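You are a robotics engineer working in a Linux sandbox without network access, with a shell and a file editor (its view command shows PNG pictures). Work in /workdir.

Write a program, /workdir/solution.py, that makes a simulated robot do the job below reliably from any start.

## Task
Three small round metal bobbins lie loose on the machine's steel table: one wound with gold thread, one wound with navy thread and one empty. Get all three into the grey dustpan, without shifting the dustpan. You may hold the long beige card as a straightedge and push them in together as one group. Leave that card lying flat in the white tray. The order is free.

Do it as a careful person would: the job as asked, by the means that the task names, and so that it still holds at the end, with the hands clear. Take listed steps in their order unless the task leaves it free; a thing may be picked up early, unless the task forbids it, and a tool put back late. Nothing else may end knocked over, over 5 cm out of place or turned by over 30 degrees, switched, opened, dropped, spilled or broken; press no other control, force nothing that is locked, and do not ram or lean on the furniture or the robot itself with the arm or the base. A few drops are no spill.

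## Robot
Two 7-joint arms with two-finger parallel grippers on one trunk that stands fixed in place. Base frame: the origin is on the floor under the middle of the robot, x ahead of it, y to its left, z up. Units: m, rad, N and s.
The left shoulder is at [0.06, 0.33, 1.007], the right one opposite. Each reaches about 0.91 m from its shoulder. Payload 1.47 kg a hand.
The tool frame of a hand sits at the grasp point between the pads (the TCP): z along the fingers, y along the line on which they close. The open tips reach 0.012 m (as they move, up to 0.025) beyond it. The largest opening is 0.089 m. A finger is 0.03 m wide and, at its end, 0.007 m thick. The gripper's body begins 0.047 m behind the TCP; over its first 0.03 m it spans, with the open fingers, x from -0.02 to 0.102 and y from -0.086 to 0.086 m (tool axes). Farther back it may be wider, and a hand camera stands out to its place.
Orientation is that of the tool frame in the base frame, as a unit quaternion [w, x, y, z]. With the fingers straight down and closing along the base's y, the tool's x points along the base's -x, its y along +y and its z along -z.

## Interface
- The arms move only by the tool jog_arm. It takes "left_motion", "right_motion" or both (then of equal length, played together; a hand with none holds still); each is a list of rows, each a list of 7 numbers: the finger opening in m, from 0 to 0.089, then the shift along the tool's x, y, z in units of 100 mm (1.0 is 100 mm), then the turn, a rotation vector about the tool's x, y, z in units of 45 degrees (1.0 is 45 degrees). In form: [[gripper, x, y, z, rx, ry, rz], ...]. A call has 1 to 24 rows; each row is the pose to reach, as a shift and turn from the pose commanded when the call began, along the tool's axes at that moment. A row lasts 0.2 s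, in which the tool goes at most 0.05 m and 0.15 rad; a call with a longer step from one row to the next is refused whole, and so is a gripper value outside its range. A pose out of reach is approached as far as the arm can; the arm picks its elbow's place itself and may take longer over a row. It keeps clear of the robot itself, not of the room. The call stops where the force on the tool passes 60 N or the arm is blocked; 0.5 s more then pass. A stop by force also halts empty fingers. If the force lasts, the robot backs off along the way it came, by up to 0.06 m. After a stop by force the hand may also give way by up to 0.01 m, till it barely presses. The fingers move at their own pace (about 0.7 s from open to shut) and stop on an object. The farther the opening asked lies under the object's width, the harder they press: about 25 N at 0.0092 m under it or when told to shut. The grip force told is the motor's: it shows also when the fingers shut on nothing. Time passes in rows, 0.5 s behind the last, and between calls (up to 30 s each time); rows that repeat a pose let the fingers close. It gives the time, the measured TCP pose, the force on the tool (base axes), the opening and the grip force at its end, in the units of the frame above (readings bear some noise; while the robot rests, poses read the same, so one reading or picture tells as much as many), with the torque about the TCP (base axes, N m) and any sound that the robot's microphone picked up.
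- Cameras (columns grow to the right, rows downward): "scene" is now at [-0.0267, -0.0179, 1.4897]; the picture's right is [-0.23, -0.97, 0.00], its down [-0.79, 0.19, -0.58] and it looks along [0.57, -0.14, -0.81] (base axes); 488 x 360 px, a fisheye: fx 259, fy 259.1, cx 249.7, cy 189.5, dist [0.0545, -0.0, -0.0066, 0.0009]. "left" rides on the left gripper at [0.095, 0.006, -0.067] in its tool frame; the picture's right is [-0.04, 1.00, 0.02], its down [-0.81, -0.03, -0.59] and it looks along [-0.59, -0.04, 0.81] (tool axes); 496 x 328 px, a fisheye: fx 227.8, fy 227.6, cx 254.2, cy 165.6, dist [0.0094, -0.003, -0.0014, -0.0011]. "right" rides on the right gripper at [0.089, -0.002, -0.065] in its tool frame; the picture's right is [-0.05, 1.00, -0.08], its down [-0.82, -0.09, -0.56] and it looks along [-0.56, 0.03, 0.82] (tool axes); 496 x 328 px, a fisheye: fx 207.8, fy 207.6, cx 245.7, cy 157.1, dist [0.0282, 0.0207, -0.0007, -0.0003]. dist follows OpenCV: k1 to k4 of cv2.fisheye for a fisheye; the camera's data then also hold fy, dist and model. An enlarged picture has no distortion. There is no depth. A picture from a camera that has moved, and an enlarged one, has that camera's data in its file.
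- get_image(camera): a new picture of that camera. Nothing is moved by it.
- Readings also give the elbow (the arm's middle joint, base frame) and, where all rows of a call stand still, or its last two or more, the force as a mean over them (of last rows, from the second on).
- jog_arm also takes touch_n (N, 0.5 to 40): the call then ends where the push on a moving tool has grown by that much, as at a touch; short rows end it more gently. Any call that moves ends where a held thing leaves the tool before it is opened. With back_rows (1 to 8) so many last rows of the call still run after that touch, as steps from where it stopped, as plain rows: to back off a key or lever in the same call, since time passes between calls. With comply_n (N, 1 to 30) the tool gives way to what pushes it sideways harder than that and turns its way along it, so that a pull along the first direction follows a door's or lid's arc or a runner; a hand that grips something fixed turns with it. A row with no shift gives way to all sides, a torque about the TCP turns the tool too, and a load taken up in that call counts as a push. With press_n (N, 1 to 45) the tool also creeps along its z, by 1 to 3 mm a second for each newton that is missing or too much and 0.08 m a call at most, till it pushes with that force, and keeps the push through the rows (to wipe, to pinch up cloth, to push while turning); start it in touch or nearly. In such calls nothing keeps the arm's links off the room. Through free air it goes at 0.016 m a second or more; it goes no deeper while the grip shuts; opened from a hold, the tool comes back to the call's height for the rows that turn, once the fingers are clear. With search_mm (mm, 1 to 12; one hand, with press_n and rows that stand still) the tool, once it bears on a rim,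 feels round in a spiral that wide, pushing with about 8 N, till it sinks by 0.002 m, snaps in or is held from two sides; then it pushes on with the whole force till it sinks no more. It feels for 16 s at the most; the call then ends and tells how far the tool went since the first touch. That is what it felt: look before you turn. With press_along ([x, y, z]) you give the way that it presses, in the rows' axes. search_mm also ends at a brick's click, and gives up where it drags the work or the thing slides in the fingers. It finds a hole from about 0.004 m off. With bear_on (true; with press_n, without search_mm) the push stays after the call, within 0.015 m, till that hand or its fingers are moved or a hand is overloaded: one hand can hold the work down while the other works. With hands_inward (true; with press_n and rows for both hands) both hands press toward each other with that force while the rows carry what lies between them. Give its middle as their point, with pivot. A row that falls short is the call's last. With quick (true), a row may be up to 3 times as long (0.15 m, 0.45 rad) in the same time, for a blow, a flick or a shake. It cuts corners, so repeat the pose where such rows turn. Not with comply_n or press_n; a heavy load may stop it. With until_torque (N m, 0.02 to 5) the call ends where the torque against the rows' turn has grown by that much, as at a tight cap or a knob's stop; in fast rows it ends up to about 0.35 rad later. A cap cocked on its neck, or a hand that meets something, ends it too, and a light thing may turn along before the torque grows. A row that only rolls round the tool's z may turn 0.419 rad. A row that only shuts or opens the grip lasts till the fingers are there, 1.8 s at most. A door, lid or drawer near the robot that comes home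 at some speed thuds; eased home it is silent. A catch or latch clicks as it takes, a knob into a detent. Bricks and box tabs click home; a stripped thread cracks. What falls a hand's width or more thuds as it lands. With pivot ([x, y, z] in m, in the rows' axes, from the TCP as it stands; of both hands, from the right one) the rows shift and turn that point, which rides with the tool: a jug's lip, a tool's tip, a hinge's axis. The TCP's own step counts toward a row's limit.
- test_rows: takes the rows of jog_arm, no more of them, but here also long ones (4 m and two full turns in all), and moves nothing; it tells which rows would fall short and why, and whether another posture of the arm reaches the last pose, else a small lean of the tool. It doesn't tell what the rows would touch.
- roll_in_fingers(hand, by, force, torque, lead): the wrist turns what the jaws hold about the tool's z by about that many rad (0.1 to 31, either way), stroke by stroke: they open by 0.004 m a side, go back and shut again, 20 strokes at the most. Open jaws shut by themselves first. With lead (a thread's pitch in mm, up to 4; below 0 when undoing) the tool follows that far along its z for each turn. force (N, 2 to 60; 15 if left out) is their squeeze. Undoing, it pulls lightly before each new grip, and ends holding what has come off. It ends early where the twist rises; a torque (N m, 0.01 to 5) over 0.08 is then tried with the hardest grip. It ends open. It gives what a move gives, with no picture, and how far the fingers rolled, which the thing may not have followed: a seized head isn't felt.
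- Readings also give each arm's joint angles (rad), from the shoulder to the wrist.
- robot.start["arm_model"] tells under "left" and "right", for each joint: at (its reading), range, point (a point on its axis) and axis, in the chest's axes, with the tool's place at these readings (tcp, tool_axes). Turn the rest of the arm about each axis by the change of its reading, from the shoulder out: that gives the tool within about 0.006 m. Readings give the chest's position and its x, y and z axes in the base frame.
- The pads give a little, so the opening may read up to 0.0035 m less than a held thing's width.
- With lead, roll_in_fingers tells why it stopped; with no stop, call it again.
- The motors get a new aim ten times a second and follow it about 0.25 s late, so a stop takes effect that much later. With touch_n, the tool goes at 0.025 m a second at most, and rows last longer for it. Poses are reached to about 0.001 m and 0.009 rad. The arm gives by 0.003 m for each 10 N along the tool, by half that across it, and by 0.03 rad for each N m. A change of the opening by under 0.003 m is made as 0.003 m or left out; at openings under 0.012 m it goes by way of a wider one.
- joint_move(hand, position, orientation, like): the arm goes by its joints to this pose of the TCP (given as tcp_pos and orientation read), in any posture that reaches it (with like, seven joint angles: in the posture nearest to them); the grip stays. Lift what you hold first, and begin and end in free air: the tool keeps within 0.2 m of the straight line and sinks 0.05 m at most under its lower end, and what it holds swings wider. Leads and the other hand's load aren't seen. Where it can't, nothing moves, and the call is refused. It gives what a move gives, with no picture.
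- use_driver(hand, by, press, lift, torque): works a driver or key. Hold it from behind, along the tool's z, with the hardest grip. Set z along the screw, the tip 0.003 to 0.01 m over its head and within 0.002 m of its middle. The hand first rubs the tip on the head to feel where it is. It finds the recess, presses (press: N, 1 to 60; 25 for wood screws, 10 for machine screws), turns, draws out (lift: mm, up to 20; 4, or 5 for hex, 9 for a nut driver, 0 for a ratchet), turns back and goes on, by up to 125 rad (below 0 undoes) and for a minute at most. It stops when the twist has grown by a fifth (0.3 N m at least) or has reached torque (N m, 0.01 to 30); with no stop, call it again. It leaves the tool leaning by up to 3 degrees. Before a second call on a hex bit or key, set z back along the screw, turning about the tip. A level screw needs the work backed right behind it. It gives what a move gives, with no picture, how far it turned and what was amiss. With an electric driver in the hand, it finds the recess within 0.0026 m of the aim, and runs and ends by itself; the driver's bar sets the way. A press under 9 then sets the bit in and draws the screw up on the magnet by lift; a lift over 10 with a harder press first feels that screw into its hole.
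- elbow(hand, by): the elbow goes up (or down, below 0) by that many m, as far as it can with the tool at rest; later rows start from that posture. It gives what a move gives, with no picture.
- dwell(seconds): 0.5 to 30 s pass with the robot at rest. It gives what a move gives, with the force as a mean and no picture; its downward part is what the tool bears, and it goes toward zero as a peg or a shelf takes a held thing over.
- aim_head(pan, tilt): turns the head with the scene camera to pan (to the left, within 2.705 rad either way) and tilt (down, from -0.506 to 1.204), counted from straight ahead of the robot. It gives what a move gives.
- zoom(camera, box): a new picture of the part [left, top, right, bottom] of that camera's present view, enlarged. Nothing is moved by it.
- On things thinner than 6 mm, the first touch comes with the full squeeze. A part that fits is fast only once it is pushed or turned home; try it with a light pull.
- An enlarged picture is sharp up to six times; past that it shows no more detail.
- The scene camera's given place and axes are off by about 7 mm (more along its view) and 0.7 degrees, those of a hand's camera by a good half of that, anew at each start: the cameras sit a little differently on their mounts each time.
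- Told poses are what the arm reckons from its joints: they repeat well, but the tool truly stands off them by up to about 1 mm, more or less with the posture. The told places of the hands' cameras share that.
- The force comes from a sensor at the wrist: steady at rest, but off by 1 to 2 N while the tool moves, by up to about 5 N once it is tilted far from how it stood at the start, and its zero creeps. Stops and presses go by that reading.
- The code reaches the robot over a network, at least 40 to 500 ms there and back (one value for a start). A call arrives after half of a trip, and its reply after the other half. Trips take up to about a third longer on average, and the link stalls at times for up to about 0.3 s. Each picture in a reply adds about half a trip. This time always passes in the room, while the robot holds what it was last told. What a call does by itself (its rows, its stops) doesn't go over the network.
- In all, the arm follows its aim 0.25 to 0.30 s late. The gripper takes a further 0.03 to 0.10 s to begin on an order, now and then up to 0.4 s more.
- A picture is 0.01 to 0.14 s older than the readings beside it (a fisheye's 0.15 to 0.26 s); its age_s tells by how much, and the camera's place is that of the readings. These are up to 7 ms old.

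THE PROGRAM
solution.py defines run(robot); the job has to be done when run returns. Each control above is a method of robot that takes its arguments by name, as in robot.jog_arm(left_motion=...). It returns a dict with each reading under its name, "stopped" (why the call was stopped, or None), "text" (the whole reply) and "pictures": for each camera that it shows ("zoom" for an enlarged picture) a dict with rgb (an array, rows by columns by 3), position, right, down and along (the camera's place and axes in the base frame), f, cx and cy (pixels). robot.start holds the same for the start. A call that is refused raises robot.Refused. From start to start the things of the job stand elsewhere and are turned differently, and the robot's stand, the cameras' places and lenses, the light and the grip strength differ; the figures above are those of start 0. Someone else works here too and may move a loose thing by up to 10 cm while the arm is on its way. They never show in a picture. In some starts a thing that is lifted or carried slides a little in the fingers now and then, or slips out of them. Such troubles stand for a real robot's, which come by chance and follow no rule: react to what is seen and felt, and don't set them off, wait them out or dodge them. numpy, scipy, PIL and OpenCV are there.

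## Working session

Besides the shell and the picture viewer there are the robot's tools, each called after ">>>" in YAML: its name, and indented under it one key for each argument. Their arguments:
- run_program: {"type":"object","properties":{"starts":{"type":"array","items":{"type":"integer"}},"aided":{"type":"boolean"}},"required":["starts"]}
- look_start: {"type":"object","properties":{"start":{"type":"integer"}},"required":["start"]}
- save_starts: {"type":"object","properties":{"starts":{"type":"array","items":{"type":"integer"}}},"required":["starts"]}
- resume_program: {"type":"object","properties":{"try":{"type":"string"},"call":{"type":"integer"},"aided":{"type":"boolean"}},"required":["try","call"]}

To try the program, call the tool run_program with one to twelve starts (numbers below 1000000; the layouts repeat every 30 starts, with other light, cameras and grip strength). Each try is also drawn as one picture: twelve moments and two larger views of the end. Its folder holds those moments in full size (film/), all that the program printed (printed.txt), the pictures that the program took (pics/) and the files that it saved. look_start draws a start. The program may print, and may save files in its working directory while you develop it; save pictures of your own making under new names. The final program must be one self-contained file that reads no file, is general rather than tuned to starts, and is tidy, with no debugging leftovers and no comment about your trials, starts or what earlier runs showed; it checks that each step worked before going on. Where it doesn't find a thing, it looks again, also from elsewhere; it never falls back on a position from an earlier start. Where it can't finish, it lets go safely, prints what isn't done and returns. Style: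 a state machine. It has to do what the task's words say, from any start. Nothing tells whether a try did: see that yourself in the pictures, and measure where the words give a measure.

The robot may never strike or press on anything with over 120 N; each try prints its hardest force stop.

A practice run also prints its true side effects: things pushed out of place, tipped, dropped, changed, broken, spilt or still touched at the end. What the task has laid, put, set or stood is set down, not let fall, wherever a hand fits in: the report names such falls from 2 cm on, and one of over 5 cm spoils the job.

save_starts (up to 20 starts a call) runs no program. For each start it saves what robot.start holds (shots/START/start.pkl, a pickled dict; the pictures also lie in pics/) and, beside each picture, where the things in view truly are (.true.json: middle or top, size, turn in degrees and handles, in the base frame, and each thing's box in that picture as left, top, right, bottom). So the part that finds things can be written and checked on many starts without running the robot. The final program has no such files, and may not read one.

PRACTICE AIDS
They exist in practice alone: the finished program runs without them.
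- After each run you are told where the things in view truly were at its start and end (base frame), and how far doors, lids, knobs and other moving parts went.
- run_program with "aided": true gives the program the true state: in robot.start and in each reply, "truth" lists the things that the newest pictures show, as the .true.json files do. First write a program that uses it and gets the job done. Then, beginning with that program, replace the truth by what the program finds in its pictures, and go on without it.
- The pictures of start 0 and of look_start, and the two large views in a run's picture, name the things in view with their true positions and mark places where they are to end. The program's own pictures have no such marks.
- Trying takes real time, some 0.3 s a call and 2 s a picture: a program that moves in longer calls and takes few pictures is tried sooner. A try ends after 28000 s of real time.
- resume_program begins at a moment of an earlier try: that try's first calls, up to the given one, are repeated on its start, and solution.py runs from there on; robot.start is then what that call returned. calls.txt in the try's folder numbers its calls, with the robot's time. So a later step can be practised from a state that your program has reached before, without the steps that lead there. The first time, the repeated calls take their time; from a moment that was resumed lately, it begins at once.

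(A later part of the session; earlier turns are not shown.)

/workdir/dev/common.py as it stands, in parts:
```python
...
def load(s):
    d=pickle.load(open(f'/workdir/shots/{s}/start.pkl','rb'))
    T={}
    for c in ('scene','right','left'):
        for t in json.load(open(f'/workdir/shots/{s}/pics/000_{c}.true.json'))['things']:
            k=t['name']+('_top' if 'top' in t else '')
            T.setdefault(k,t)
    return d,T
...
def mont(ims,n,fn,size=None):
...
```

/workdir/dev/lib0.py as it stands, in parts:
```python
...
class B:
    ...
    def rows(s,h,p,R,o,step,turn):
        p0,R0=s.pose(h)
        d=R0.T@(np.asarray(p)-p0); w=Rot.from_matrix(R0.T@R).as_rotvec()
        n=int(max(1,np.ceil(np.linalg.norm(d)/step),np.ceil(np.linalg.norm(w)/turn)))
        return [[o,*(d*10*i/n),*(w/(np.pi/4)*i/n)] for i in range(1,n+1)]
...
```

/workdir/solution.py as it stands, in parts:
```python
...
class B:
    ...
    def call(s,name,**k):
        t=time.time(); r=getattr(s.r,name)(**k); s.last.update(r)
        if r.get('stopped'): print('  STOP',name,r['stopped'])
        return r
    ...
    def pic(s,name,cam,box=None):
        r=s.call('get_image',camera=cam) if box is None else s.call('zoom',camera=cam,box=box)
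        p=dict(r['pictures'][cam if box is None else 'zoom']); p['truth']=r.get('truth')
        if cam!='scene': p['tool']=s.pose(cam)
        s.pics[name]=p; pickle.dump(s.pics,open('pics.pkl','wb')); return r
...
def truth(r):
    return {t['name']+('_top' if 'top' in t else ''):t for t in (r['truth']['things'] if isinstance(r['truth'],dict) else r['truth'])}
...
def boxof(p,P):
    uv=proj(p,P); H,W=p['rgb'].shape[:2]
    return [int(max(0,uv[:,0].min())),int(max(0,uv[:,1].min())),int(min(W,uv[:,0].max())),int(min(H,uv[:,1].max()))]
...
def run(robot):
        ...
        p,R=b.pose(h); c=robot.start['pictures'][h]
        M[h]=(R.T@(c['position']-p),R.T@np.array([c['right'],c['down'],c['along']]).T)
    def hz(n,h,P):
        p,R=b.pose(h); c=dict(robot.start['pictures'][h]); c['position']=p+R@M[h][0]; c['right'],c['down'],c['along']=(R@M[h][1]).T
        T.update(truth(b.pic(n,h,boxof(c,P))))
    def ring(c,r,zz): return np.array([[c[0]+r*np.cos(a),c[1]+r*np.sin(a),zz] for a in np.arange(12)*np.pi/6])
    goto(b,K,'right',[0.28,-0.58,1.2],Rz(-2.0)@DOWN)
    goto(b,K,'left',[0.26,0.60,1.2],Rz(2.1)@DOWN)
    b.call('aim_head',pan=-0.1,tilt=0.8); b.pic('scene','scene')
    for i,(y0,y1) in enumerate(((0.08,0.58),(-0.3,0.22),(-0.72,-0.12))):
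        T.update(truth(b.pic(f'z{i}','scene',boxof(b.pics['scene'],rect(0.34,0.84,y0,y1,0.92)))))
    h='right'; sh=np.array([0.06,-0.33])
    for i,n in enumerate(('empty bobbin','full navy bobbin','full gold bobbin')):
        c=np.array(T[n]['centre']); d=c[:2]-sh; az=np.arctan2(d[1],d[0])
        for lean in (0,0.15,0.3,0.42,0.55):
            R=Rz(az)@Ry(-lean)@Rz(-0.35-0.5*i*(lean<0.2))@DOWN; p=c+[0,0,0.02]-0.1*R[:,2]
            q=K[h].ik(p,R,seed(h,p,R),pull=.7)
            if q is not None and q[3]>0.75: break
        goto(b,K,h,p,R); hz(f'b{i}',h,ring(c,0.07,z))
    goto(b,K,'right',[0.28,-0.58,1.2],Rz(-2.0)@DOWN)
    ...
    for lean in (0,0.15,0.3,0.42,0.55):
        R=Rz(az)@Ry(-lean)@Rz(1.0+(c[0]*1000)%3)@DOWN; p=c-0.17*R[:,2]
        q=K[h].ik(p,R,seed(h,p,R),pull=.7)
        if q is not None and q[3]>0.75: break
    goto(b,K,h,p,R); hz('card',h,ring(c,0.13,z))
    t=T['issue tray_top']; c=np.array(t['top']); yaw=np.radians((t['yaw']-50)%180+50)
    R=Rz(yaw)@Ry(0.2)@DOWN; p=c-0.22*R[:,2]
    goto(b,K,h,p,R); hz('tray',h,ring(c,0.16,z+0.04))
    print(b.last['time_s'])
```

View /workdir/dev/a.png

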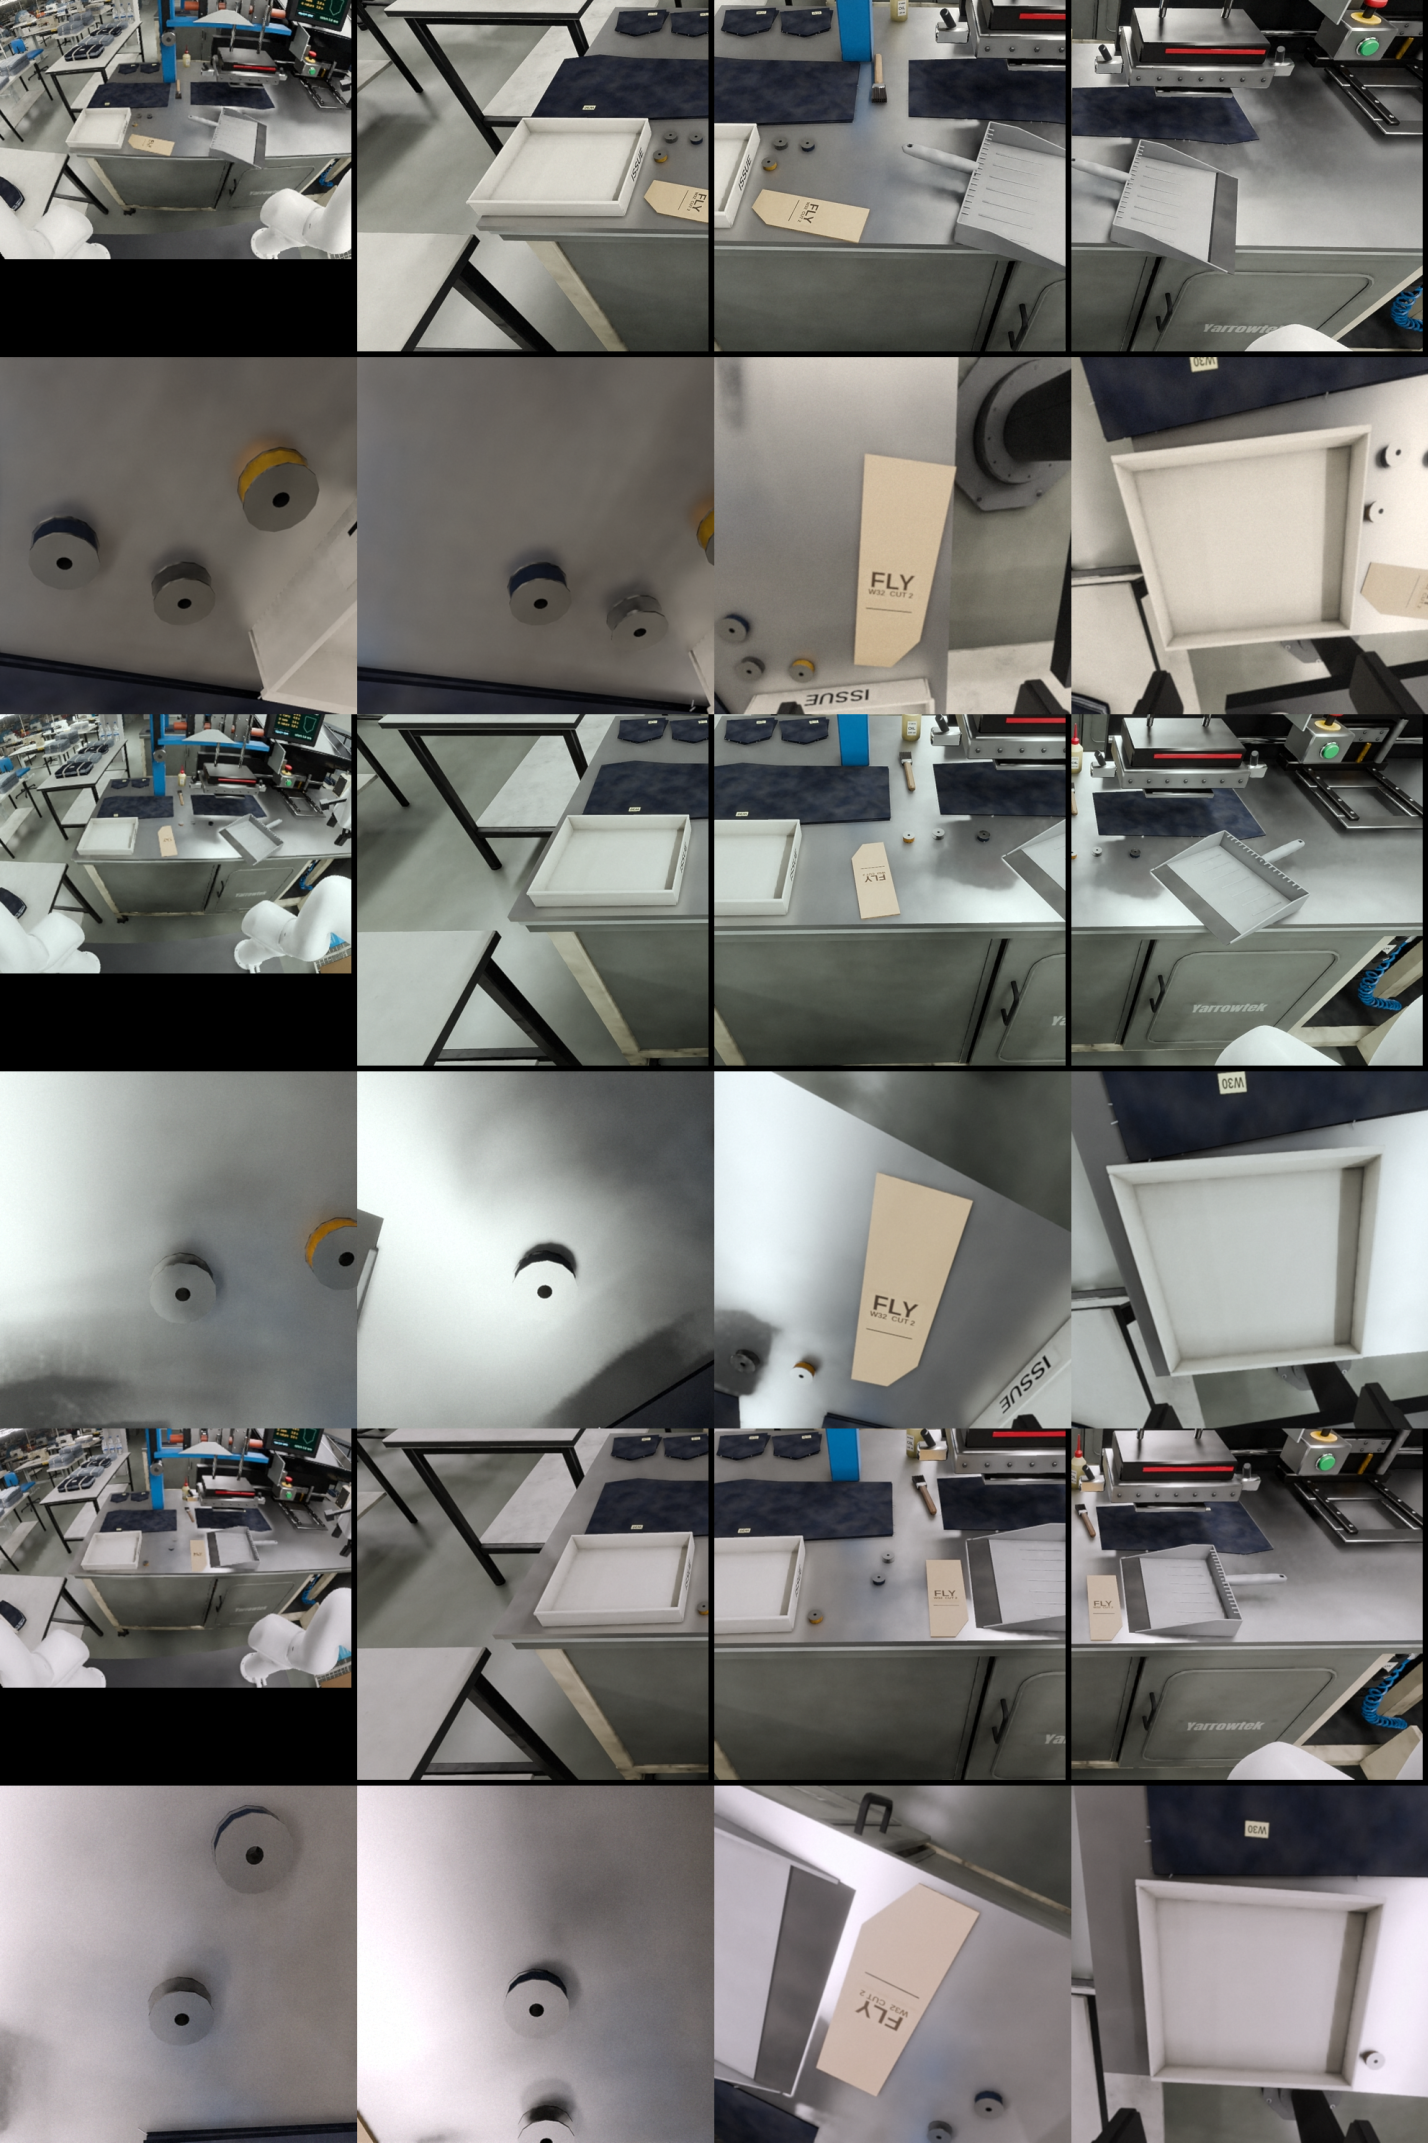

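```bash
cd /workdir; python3 - <<'E'
s=open('solution.py').read()
a=s.index("    b.call('aim_head',pan=-0.1"); e=s.index("    h='right'; sh=")
s=s[:a]+'''    b.call('aim_head',pan=-0.05,tilt=0.79); b.pic('scene','scene'); o=b.pics['scene']
    for i,c in enumerate((-0.645,-0.215,0.215,0.645)):
        P=[o['position']+o['along']+o['right']*(c+dx)+o['down']*dy for dx,dy in ((.25,0),(-.25,0),(0,.25),(0,-.25))]
        T.update(truth(b.pic(f'z{i}','scene',boxof(o,P))))
'''+s[e:]
open('solution.py','w').write(s.replace("    print(b.last['time_s'])\n",""))
E
```

```text
(no output)
```

>>> run_program:
  starts: [42,43,44,46,47,48,49,50,51,53,54,57]
  aided: true

```text
start 42: the program ran to its end; ended at 23 s after 19 calls; force stops 0; side effects: none; picture: runs/007_start42/film.png
truly, at the start (base frame, m): full gold bobbin middle [0.62, -0.053, 0.922], turned 126.0 degrees; dustpan top [0.626, -0.3, 0.922], turned 80.0 degrees; empty bobbin middle [0.664, -0.085, 0.922], turned -56.0 degrees; full navy bobbin middle [0.699, -0.039, 0.922], turned -3.0 degrees; fly pattern middle [0.574, 0.065, 0.919], turned -103.0 degrees; issue tray top [0.606, 0.271, 0.92], turned 6.0 degrees; issue tray middle [0.606, 0.271, 0.936], turned 6.0 degrees; dustpan middle [0.619, -0.337, 0.949], turned 80.0 degrees
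truly, at the end (base frame, m): full gold bobbin middle [0.62, -0.053, 0.922], turned 126.0 degrees; dustpan top [0.626, -0.3, 0.922], turned 80.0 degrees; full navy bobbin middle [0.699, -0.039, 0.922], turned -3.0 degrees; fly pattern middle [0.574, 0.065, 0.919], turned -103.0 degrees; issue tray top [0.606, 0.271, 0.92], turned 6.0 degrees; issue tray middle [0.606, 0.271, 0.936], turned 6.0 degrees; back panel middle [0.852, 0.209, 0.921], turned 91.0 degrees; back panel middle [0.852, 0.209, 0.918], turned 90.0 degrees
truly, parts that move: second pocket setter folder slides from 0 (shut) to 100 (open) mm: -0 at the start, -0 to -0 on the way, -0 at the end

start 43: the program ran to its end; ended at 26 s after 19 calls; force stops 0; side effects: none; picture: runs/007_start43/film.png
truly, at the start (base frame, m): full gold bobbin middle [0.588, -0.012, 0.917], turned 3.0 degrees; dustpan top [0.584, -0.25, 0.917], turned 86.0 degrees; empty bobbin middle [0.602, -0.064, 0.917], turned 108.0 degrees; full navy bobbin middle [0.561, 0.088, 0.917], turned 173.0 degrees; fly pattern middle [0.486, 0.081, 0.913], turned 3.0 degrees; issue tray top [0.525, 0.333, 0.915], turned 2.0 degrees; dustpan middle [0.582, -0.288, 0.943], turned 86.0 degrees; issue tray middle [0.525, 0.333, 0.93], turned 2.0 degrees
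truly, at the end (base frame, m): full gold bobbin middle [0.588, -0.012, 0.917], turned 3.0 degrees; dustpan top [0.584, -0.25, 0.917], turned 86.0 degrees; empty bobbin middle [0.602, -0.064, 0.917], turned 108.0 degrees; full navy bobbin middle [0.561, 0.088, 0.917], turned 173.0 degrees; fly pattern middle [0.486, 0.081, 0.913], turned 3.0 degrees; issue tray top [0.525, 0.333, 0.915], turned 2.0 degrees; issue tray middle [0.525, 0.333, 0.93], turned 2.0 degrees; back panel middle [0.786, 0.268, 0.916], turned 94.0 degrees; back panel middle [0.787, 0.267, 0.913], turned 93.0 degrees
truly, parts that move: second pocket setter folder slides from 0 (shut) to 100 (open) mm: -0 at the start, -0 to -0 on the way, -0 at the end

start 44: the program ran to its end; ended at 26 s after 19 calls; force stops 0; side effects: none; picture: runs/007_start44/film.png
truly, at the start (base frame, m): full gold bobbin middle [0.678, -0.068, 0.929], turned -42.0 degrees; dustpan top [0.592, -0.236, 0.929], turned 83.0 degrees; empty bobbin middle [0.601, 0.076, 0.929], turned -90.0 degrees; full navy bobbin middle [0.535, 0.191, 0.929], turned -53.0 degrees; fly pattern middle [0.548, 0.006, 0.925], turned -98.0 degrees; issue tray top [0.506, 0.346, 0.927], turned 2.0 degrees; issue tray middle [0.506, 0.346, 0.944], turned 2.0 degrees; second pocket setter start button middle [0.858, -0.613, 1.129], slid to -0.0 (shut 0.0, open 0.005)
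truly, at the end (base frame, m): dustpan top [0.592, -0.236, 0.929], turned 83.0 degrees; empty bobbin middle [0.601, 0.076, 0.929], turned -90.0 degrees; full navy bobbin middle [0.535, 0.191, 0.929], turned -53.0 degrees; fly pattern middle [0.548, 0.006, 0.925], turned -98.0 degrees; issue tray top [0.506, 0.346, 0.927], turned 2.0 degrees; issue tray middle [0.506, 0.346, 0.944], turned 2.0 degrees; back panel middle [0.786, 0.275, 0.928], turned 95.0 degrees; back panel middle [0.786, 0.274, 0.925], turned 94.0 degrees
truly, parts that move: second pocket setter start button slides from 0 (shut) to 5 (open) mm: -0 at the start, -0 to -0 on the way, -0 at the end; second pocket setter folder slides from 0 (shut) to 100 (open) mm: -0 at the start, -0 to -0 on the way, -0 at the end

start 46: the program ran to its end; ended at 29 s after 19 calls; force stops 0; side effects: none; picture: runs/007_start46/film.png
truly, at the start (base frame, m): full gold bobbin middle [0.495, -0.145, 0.929], turned -17.0 degrees; dustpan top [0.587, -0.49, 0.929], turned -88.0 degrees; empty bobbin middle [0.536, -0.187, 0.929], turned -39.0 degrees; full navy bobbin middle [0.601, 0.14, 0.929], turned 171.0 degrees; fly pattern middle [0.508, 0.011, 0.925], turned 180.0 degrees; issue tray top [0.519, 0.289, 0.927], turned -175.0 degrees; issue tray middle [0.519, 0.289, 0.942], turned -175.0 degrees
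truly, at the end (base frame, m): full gold bobbin middle [0.495, -0.145, 0.929], turned -17.0 degrees; dustpan top [0.587, -0.49, 0.929], turned -88.0 degrees; empty bobbin middle [0.536, -0.187, 0.929], turned -39.0 degrees; full navy bobbin middle [0.601, 0.14, 0.929], turned 171.0 degrees; fly pattern middle [0.508, 0.011, 0.925], turned 180.0 degrees; issue tray top [0.519, 0.289, 0.927], turned -175.0 degrees; issue tray middle [0.519, 0.289, 0.942], turned -175.0 degrees; back panel middle [0.813, 0.189, 0.928], turned 94.0 degrees; back panel middle [0.814, 0.189, 0.925], turned 93.0 degrees; dustpan middle [0.586, -0.452, 0.955], turned -88.0 degrees
truly, parts that move: second pocket setter folder slides from 0 (shut) to 100 (open) mm: -0 at the start, -0 to -0 on the way, -0 at the end

start 47: the program ran to its end; ended at 27 s after 19 calls; force stops 0; side effects: none; picture: runs/007_start47/film.png
truly, at the start (base frame, m): full gold bobbin middle [0.535, 0.077, 0.927], turned 53.0 degrees; dustpan top [0.543, -0.365, 0.926], turned 105.0 degrees; empty bobbin middle [0.485, -0.085, 0.927], turned 107.0 degrees; full navy bobbin middle [0.545, -0.11, 0.927], turned 68.0 degrees; fly pattern middle [0.532, -0.029, 0.923], turned 101.0 degrees; issue tray top [0.465, 0.297, 0.925], turned -161.0 degrees; issue tray middle [0.465, 0.297, 0.941], turned -161.0 degrees; dustpan middle [0.553, -0.401, 0.953], turned 105.0 degrees
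truly, at the end (base frame, m): full gold bobbin middle [0.535, 0.077, 0.927], turned 53.0 degrees; dustpan top [0.543, -0.365, 0.926], turned 105.0 degrees; empty bobbin middle [0.485, -0.085, 0.927], turned 107.0 degrees; full navy bobbin middle [0.545, -0.11, 0.927], turned 68.0 degrees; fly pattern middle [0.532, -0.029, 0.923], turned 101.0 degrees; issue tray top [0.465, 0.297, 0.925], turned -161.0 degrees; issue tray middle [0.465, 0.297, 0.941], turned -161.0 degrees; back panel middle [0.768, 0.231, 0.926], turned 96.0 degrees; back panel middle [0.769, 0.231, 0.923], turned 95.0 degrees; dustpan middle [0.553, -0.401, 0.953], turned 105.0 degrees
truly, parts that move: second pocket setter folder slides from 0 (shut) to 100 (open) mm: -0 at the start, -0 to -0 on the way, -0 at the end

start 48: the program ran to its end; ended at 28 s after 19 calls; force stops 0; side effects: none; picture: runs/007_start48/film.png
truly, at the start (base frame, m): full gold bobbin middle [0.525, -0.18, 0.929], turned 0.0 degrees; dustpan top [0.482, -0.389, 0.929], turned 83.0 degrees; empty bobbin middle [0.438, -0.204, 0.929], turned -94.0 degrees; full navy bobbin middle [0.575, -0.184, 0.929], turned -21.0 degrees; fly pattern middle [0.517, -0.084, 0.925], turned -90.0 degrees; issue tray top [0.529, 0.202, 0.927], turned 1.0 degrees; issue tray middle [0.529, 0.202, 0.943], turned 1.0 degrees; dustpan middle [0.478, -0.427, 0.956], turned 83.0 degrees
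truly, at the end (base frame, m): full gold bobbin middle [0.525, -0.18, 0.929], turned 0.0 degrees; dustpan top [0.482, -0.389, 0.929], turned 83.0 degrees; empty bobbin middle [0.438, -0.204, 0.929], turned -94.0 degrees; full navy bobbin middle [0.575, -0.184, 0.929], turned -21.0 degrees; fly pattern middle [0.517, -0.084, 0.925], turned -90.0 degrees; issue tray top [0.529, 0.202, 0.927], turned 1.0 degrees; issue tray middle [0.529, 0.202, 0.943], turned 1.0 degrees; dustpan middle [0.478, -0.427, 0.956], turned 83.0 degrees; back panel middle [0.792, 0.098, 0.928], turned 85.0 degrees; back panel middle [0.792, 0.097, 0.925], turned 84.0 degrees
truly, parts that move: second pocket setter folder slides from 0 (shut) to 100 (open) mm: -0 at the start, -0 to -0 on the way, -0 at the end

start 49: the program ran to its end; ended at 21 s after 19 calls; force stops 0; side effects: none; picture: runs/007_start49/film.png
truly, at the start (base frame, m): full gold bobbin middle [0.569, 0.145, 0.924], turned 65.0 degrees; dustpan top [0.55, -0.255, 0.923], turned 95.0 degrees; empty bobbin middle [0.538, 0.09, 0.924], turned -155.0 degrees; full navy bobbin middle [0.501, 0.139, 0.924], turned -138.0 degrees; fly pattern middle [0.453, 0.064, 0.92], turned 7.0 degrees; issue tray top [0.464, 0.339, 0.921], turned 3.0 degrees; dustpan middle [0.553, -0.293, 0.95], turned 95.0 degrees; issue tray middle [0.464, 0.339, 0.937], turned 3.0 degrees
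truly, at the end (base frame, m): full gold bobbin middle [0.569, 0.145, 0.924], turned 65.0 degrees; dustpan top [0.55, -0.255, 0.923], turned 95.0 degrees; empty bobbin middle [0.538, 0.09, 0.924], turned -155.0 degrees; full navy bobbin middle [0.501, 0.139, 0.924], turned -138.0 degrees; fly pattern middle [0.453, 0.064, 0.92], turned 7.0 degrees; issue tray top [0.464, 0.339, 0.921], turned 3.0 degrees; issue tray middle [0.464, 0.339, 0.937], turned 3.0 degrees; back panel middle [0.741, 0.269, 0.923], turned 98.0 degrees; back panel middle [0.741, 0.269, 0.92], turned 97.0 degrees

start 50: the program ran to its end; ended at 23 s after 19 calls; force stops 0; side effects: none; picture: runs/007_start50/film.png
truly, at the start (base frame, m): full gold bobbin middle [0.592, 0.061, 0.918], turned 33.0 degrees; dustpan top [0.58, -0.274, 0.917], turned 79.0 degrees; empty bobbin middle [0.498, -0.067, 0.918], turned -171.0 degrees; full navy bobbin middle [0.568, -0.04, 0.918], turned -150.0 degrees; fly pattern middle [0.529, 0.063, 0.914], turned -4.0 degrees; issue tray top [0.574, 0.299, 0.915], turned 78.0 degrees; issue tray middle [0.574, 0.299, 0.931], turned 78.0 degrees; dustpan middle [0.573, -0.311, 0.944], turned 79.0 degrees
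truly, at the end (base frame, m): full gold bobbin middle [0.592, 0.061, 0.918], turned 33.0 degrees; dustpan top [0.58, -0.274, 0.917], turned 79.0 degrees; empty bobbin middle [0.498, -0.067, 0.918], turned -171.0 degrees; full navy bobbin middle [0.568, -0.04, 0.918], turned -150.0 degrees; fly pattern middle [0.529, 0.063, 0.914], turned -4.0 degrees; issue tray top [0.574, 0.299, 0.915], turned 78.0 degrees; issue tray middle [0.574, 0.299, 0.931], turned 78.0 degrees; back panel middle [0.85, 0.212, 0.917], turned 87.0 degrees; back panel middle [0.85, 0.212, 0.914], turned 86.0 degrees
truly, parts that move: second pocket setter folder slides from 0 (shut) to 100 (open) mm: -0 at the start, -0 to -0 on the way, -0 at the end

start 51: the program ran to its end; ended at 32 s after 19 calls; force stops 0; side effects: none; picture: runs/007_start51/film.png
truly, at the start (base frame, m): full gold bobbin middle [0.561, 0.107, 0.923], turned 136.0 degrees; dustpan top [0.544, -0.293, 0.922], turned 79.0 degrees; empty bobbin middle [0.458, 0.113, 0.923], turned 75.0 degrees; full navy bobbin middle [0.667, -0.103, 0.923], turned 78.0 degrees; fly pattern middle [0.499, -0.024, 0.919], turned -158.0 degrees; issue tray top [0.535, 0.275, 0.921], turned 2.0 degrees; issue tray middle [0.535, 0.275, 0.936], turned 2.0 degrees; dustpan middle [0.537, -0.33, 0.949], turned 79.0 degrees
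truly, at the end (base frame, m): full gold bobbin middle [0.561, 0.107, 0.923], turned 136.0 degrees; dustpan top [0.544, -0.293, 0.922], turned 79.0 degrees; empty bobbin middle [0.458, 0.113, 0.923], turned 75.0 degrees; fly pattern middle [0.499, -0.024, 0.919], turned -158.0 degrees; issue tray top [0.535, 0.275, 0.921], turned 2.0 degrees; issue tray middle [0.535, 0.275, 0.936], turned 2.0 degrees; back panel middle [0.782, 0.201, 0.922], turned 90.0 degrees; back panel middle [0.783, 0.2, 0.919], turned 89.0 degrees
truly, parts that move: second pocket setter folder slides from 0 (shut) to 100 (open) mm: -0 at the start, -0 to -0 on the way, -0 at the end

start 53: the program ran to its end; ended at 27 s after 19 calls; force stops 0; side effects: none; picture: runs/007_start53/film.png
truly, at the start (base frame, m): full gold bobbin middle [0.63, 0.207, 0.916], turned -33.0 degrees; dustpan top [0.616, -0.208, 0.916], turned 89.0 degrees; empty bobbin middle [0.674, -0.008, 0.916], turned -179.0 degrees; full navy bobbin middle [0.718, 0.058, 0.916], turned 102.0 degrees; fly pattern middle [0.529, 0.099, 0.912], turned 47.0 degrees; issue tray top [0.547, 0.361, 0.914], turned 2.0 degrees; issue tray middle [0.547, 0.361, 0.93], turned 2.0 degrees
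truly, at the end (base frame, m): full gold bobbin middle [0.63, 0.207, 0.916], turned -33.0 degrees; dustpan top [0.616, -0.208, 0.916], turned 89.0 degrees; full navy bobbin middle [0.718, 0.058, 0.916], turned 102.0 degrees; fly pattern middle [0.529, 0.099, 0.912], turned 47.0 degrees; issue tray top [0.547, 0.361, 0.914], turned 2.0 degrees; issue tray middle [0.547, 0.361, 0.93], turned 2.0 degrees; back panel middle [0.832, 0.315, 0.915], turned 93.0 degrees; back panel middle [0.832, 0.314, 0.912], turned 92.0 degrees
truly, parts that move: second pocket setter folder slides from 0 (shut) to 100 (open) mm: -0 at the start, -0 to -0 on the way, -0 at the end

start 54: the program ran to its end; ended at 25 s after 19 calls; force stops 0; side effects: none; picture: runs/007_start54/film.png
truly, at the start (base frame, m): full gold bobbin middle [0.562, -0.19, 0.917], turned -18.0 degrees; dustpan top [0.566, -0.402, 0.917], turned 85.0 degrees; empty bobbin middle [0.637, -0.181, 0.917], turned -119.0 degrees; full navy bobbin middle [0.457, -0.171, 0.917], turned -155.0 degrees; fly pattern middle [0.504, -0.039, 0.913], turned -55.0 degrees; issue tray top [0.551, 0.195, 0.915], turned -90.0 degrees; issue tray middle [0.551, 0.195, 0.931], turned -90.0 degrees; dustpan middle [0.563, -0.439, 0.943], turned 85.0 degrees
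truly, at the end (base frame, m): full gold bobbin middle [0.562, -0.19, 0.917], turned -18.0 degrees; dustpan top [0.566, -0.402, 0.917], turned 85.0 degrees; empty bobbin middle [0.637, -0.181, 0.917], turned -119.0 degrees; full navy bobbin middle [0.457, -0.171, 0.917], turned -155.0 degrees; fly pattern middle [0.504, -0.039, 0.913], turned -55.0 degrees; issue tray top [0.551, 0.195, 0.915], turned -90.0 degrees; issue tray middle [0.551, 0.195, 0.931], turned -90.0 degrees; back panel middle [0.82, 0.091, 0.916], turned 88.0 degrees; back panel middle [0.821, 0.09, 0.913], turned 87.0 degrees; dustpan middle [0.563, -0.439, 0.943], turned 85.0 degrees
truly, parts that move: second pocket setter folder slides from 0 (shut) to 100 (open) mm: -0 at the start, -0 to -0 on the way, -0 at the end

start 57: the program ran to its end; ended at 31 s after 19 calls; force stops 0; side effects: none; picture: runs/007_start57/film.png
truly, at the start (base frame, m): full gold bobbin middle [0.71, -0.148, 0.934], turned -28.0 degrees; dustpan top [0.561, -0.311, 0.934], turned 105.0 degrees; empty bobbin middle [0.789, -0.111, 0.934], turned -60.0 degrees; full navy bobbin middle [0.7, -0.078, 0.934], turned -136.0 degrees; fly pattern middle [0.61, 0.047, 0.93], turned -120.0 degrees; issue tray top [0.606, 0.306, 0.932], turned -10.0 degrees; dustpan middle [0.571, -0.348, 0.961], turned 105.0 degrees; issue tray middle [0.606, 0.306, 0.947], turned -10.0 degrees
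truly, at the end (base frame, m): dustpan top [0.561, -0.311, 0.934], turned 105.0 degrees; full navy bobbin middle [0.7, -0.078, 0.934], turned -136.0 degrees; fly pattern middle [0.61, 0.047, 0.93], turned -120.0 degrees; issue tray top [0.606, 0.306, 0.932], turned -10.0 degrees; issue tray middle [0.606, 0.306, 0.947], turned -10.0 degrees; back panel middle [0.858, 0.17, 0.933], turned 87.0 degrees; back panel middle [0.858, 0.169, 0.93], turned 86.0 degrees
truly, parts that move: second pocket setter folder slides from 0 (shut) to 100 (open) mm: -0 at the start, -0 to -0 on the way, -0 at the end
```

```bash
cd /workdir/dev; cat > p0_base.py <<'E'
from dataclasses import dataclass, field, replace

import cv2
import numpy as np
from scipy import ndimage
from scipy.optimize import least_squares, minimize
from scipy.spatial.transform import Rotation

UP = np.array([0.0, 0.0, 1.0])


# ---------------------------------------------------------------- geometry

def rot_y(angle):
    c, s = np.cos(angle), np.sin(angle)
    return np.array([[c, 0, s], [0, 1, 0], [-s, 0, c]])


def rot_z(angle):
    c, s = np.cos(angle), np.sin(angle)
    return np.array([[c, -s, 0], [s, c, 0], [0, 0, 1]])


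def wrap(angle, period=2 * np.pi):
    return (angle + period / 2) % period - period / 2


def heading(vector):
    return float(np.arctan2(vector[1], vector[0]))


def distance(a, b):
    return np.linalg.norm(np.asarray(a)[..., :2] - np.asarray(b)[..., :2], axis=-1)


def at_height(xy, z):
    xy = np.asarray(xy, float)[..., :2]
    return np.concatenate([xy, np.broadcast_to(z, xy.shape[:-1])[..., None]], -1)


def circle(count):
    angles = np.arange(count) * 2 * np.pi / count
    return np.stack([np.cos(angles), np.sin(angles)], -1)


def grid(xs, ys):
    return np.stack(np.meshgrid(xs, ys, indexing="ij"), -1)


@dataclass
class Thing:
    """A frame on the table, with a footprint of the given size round its origin."""
    xy: np.ndarray
    yaw: float = 0.0
    size: tuple = (0.0, 0.0)

    def world(self, local):
        return np.asarray(local, float)[..., :2] @ rot_z(self.yaw)[:2, :2].T + self.xy

    def local(self, world):
        return (np.asarray(world, float)[..., :2] - self.xy) @ rot_z(self.yaw)[:2, :2]

    def gap(self, world):
        """Distance from the footprint, negative inside it."""
        beyond = np.abs(self.local(world)) - np.asarray(self.size) / 2
        return np.linalg.norm(np.maximum(beyond, 0), axis=-1) + np.minimum(beyond.max(-1), 0)

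    def outline(self, margin=0.0):
        square = circle(32) / np.abs(circle(32)).max(-1, keepdims=True)
        return self.world(square * (np.asarray(self.size) / 2 + margin))


# ---------------------------------------------------------------- pictures

@dataclass
class View:
    """A picture with its camera; axes holds the picture's right, down and along as rows."""
    rgb: np.ndarray
    position: np.ndarray
    axes: np.ndarray
    focal: np.ndarray
    centre: np.ndarray
    fisheye: np.ndarray = None

    @classmethod
    def of(cls, picture):
        return cls(np.asarray(picture["rgb"], np.float32), np.array(picture["position"], float),
                   np.array([picture[k] for k in ("right", "down", "along")], float),
                   np.array([picture["f"], picture.get("fy", picture["f"])], float),
                   np.array([picture["cx"], picture["cy"]], float),
                   picture["dist"] if picture.get("model") == "fisheye" else None)

    def pixels(self, points):
        cam = (np.asarray(points) - self.position) @ self.axes.T
        if self.fisheye is None:
            scale = 1 / np.maximum(cam[..., 2:], 1e-4)
        else:
            radius = np.maximum(np.linalg.norm(cam[..., :2], axis=-1, keepdims=True), 1e-9)
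            angle = np.minimum(np.arctan2(radius, cam[..., 2:]), 1.5)
            scale = angle * np.polyval([*self.fisheye[::-1], 1], angle ** 2) / radius
        return cam[..., :2] * scale * self.focal + self.centre

    def shows(self, points, border=2):
        uv = self.pixels(points)
        return ((uv >= border) & (uv <= np.array(self.rgb.shape[1::-1]) - 1 - border)).all(-1)

    def sample(self, image, points):
        """Values of an image of this view at an array (rows, columns, 3) of points."""
        uv = self.pixels(points).astype(np.float32)
        return cv2.remap(image, uv, None, cv2.INTER_LINEAR, borderMode=cv2.BORDER_REPLICATE)

    def tone(self, blur=0.0):
        """Logarithmic brightness, so that contrasts don't depend on the exposure."""
        grey = self.rgb.mean(-1)
        return np.log((cv2.GaussianBlur(grey, (0, 0), blur) if blur else grey) + 12)

    def box_round(self, points):
        uv = np.clip(self.pixels(points), 0, self.rgb.shape[1::-1])
        return [int(v) for v in (*uv.min(0), *uv.max(0))]


def stitch(tiles):
    """Blends enlargements taken by one resting camera into one wide picture."""
    focal, half = 950.0, np.array([1000, 280])
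    rays = (grid(np.arange(2 * half[1]), np.arange(2 * half[0]))[..., ::-1] - half) / focal
    total = np.zeros((*rays.shape[:2], 3), np.float32)
    weights = np.full((*rays.shape[:2], 1), 1e-6, np.float32)
    for tile in tiles:
        uv = (rays * tile.focal + tile.centre).astype(np.float32)
        rgb = cv2.remap(tile.rgb, uv, None, cv2.INTER_CUBIC, borderMode=cv2.BORDER_REPLICATE)
        inset = np.minimum(uv, np.array(tile.rgb.shape[1::-1], np.float32) - 1 - uv).min(-1, keepdims=True)
        weight = np.where(inset > 1, inset, 1 / (2 - np.minimum(inset, 1)))
        total += weight * rgb
        weights += weight
    return View(np.maximum(total / weights, 0), tiles[0].position, tiles[0].axes, np.array([focal, focal]), half)
E
cat > data.py <<'E'
from common import *
from p0_base import *
import glob
def sets():
    for f in sorted(glob.glob('/workdir/runs/00[67]_start*/pics.pkl')):
        s=int(f.split('start')[1].split('/')[0]); P=pickle.load(open(f,'rb')); T={}
        for p in P.values():
            for t in p['truth']: T[t['name']+('_top' if 'top' in t else '')]=t
        yield s,P,T,T['fly pattern']['foot_top_z'][0]
def pano(P): return stitch([View.of(P[k]) for k in P if k[0]=='z'])
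def u8(a): return np.ascontiguousarray(np.clip(a,0,255).astype(np.uint8))
E
python3 -c "
from data import *
import time
ims=[];o=[]
for s,P,T,z in sets():
    if s in (47,50,57):
        t=time.time(); v=pano(P); print(time.time()-t,[P[k]['f'] for k in P if k[0]=='z'],T['fly pattern']['size'],T['issue tray']['size']); ims.append(u8(v.rgb)[60:480,150:1750])
mont(ims,1,'a.png')
P=pickle.load(open('../runs/004_start0/pics.pkl','rb'))
pan=Thing(np.array([0.571,-0.294]),np.radians(88))
v=View.of(P['r1']); g=pan.world(grid(np.arange(-.25,.2,.0008),np.arange(-.18,.18,.0008)))
print(pan.local(v.position),v.position[2]-.922)
o=[u8(v.sample(v.rgb,at_height(g,.927)))]
for s,P,T,z in sets():
    if s in (46,57):
        t=T['dustpan_top']; pan=Thing(np.array(t['top'][:2]),np.radians(t['yaw'])); v=pano(P); print(pan.local(v.position),v.position[2]-z)
        o.append(u8(v.sample(v.rgb,at_height(pan.world(grid(np.arange(-.25,.2,.0008),np.arange(-.18,.18,.0008))),z+.005))))
for i in o:
    for x in np.arange(-.2,.2,.05):
        for y in np.arange(-.15,.16,.05): cv2.circle(i,(int((y+.18)/.0008),int((x+.25)/.0008)),3 if abs(x)+abs(y)<.01 else 1,(255,0,0),-1)
mont(o,3,'b.png')
"
```

```text
0.4478459358215332 [900.3, 929.8, 931.6, 901.1] [0.069, 0.198, 0.003] [0.218, 0.257, 0.04]
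0.35497331619262695 [902.0, 936.9, 936.9, 905.3] [0.068, 0.209, 0.003] [0.21, 0.248, 0.038]
0.33844518661499023 [902.0, 936.0, 937.8, 902.0] [0.065, 0.195, 0.003] [0.204, 0.242, 0.037]
[0.15633612 0.13063563] 0.3315
[-0.50632066 -0.58488596] 0.5798999999999999
[0.44521368 0.47733502] 0.5736999999999999
```

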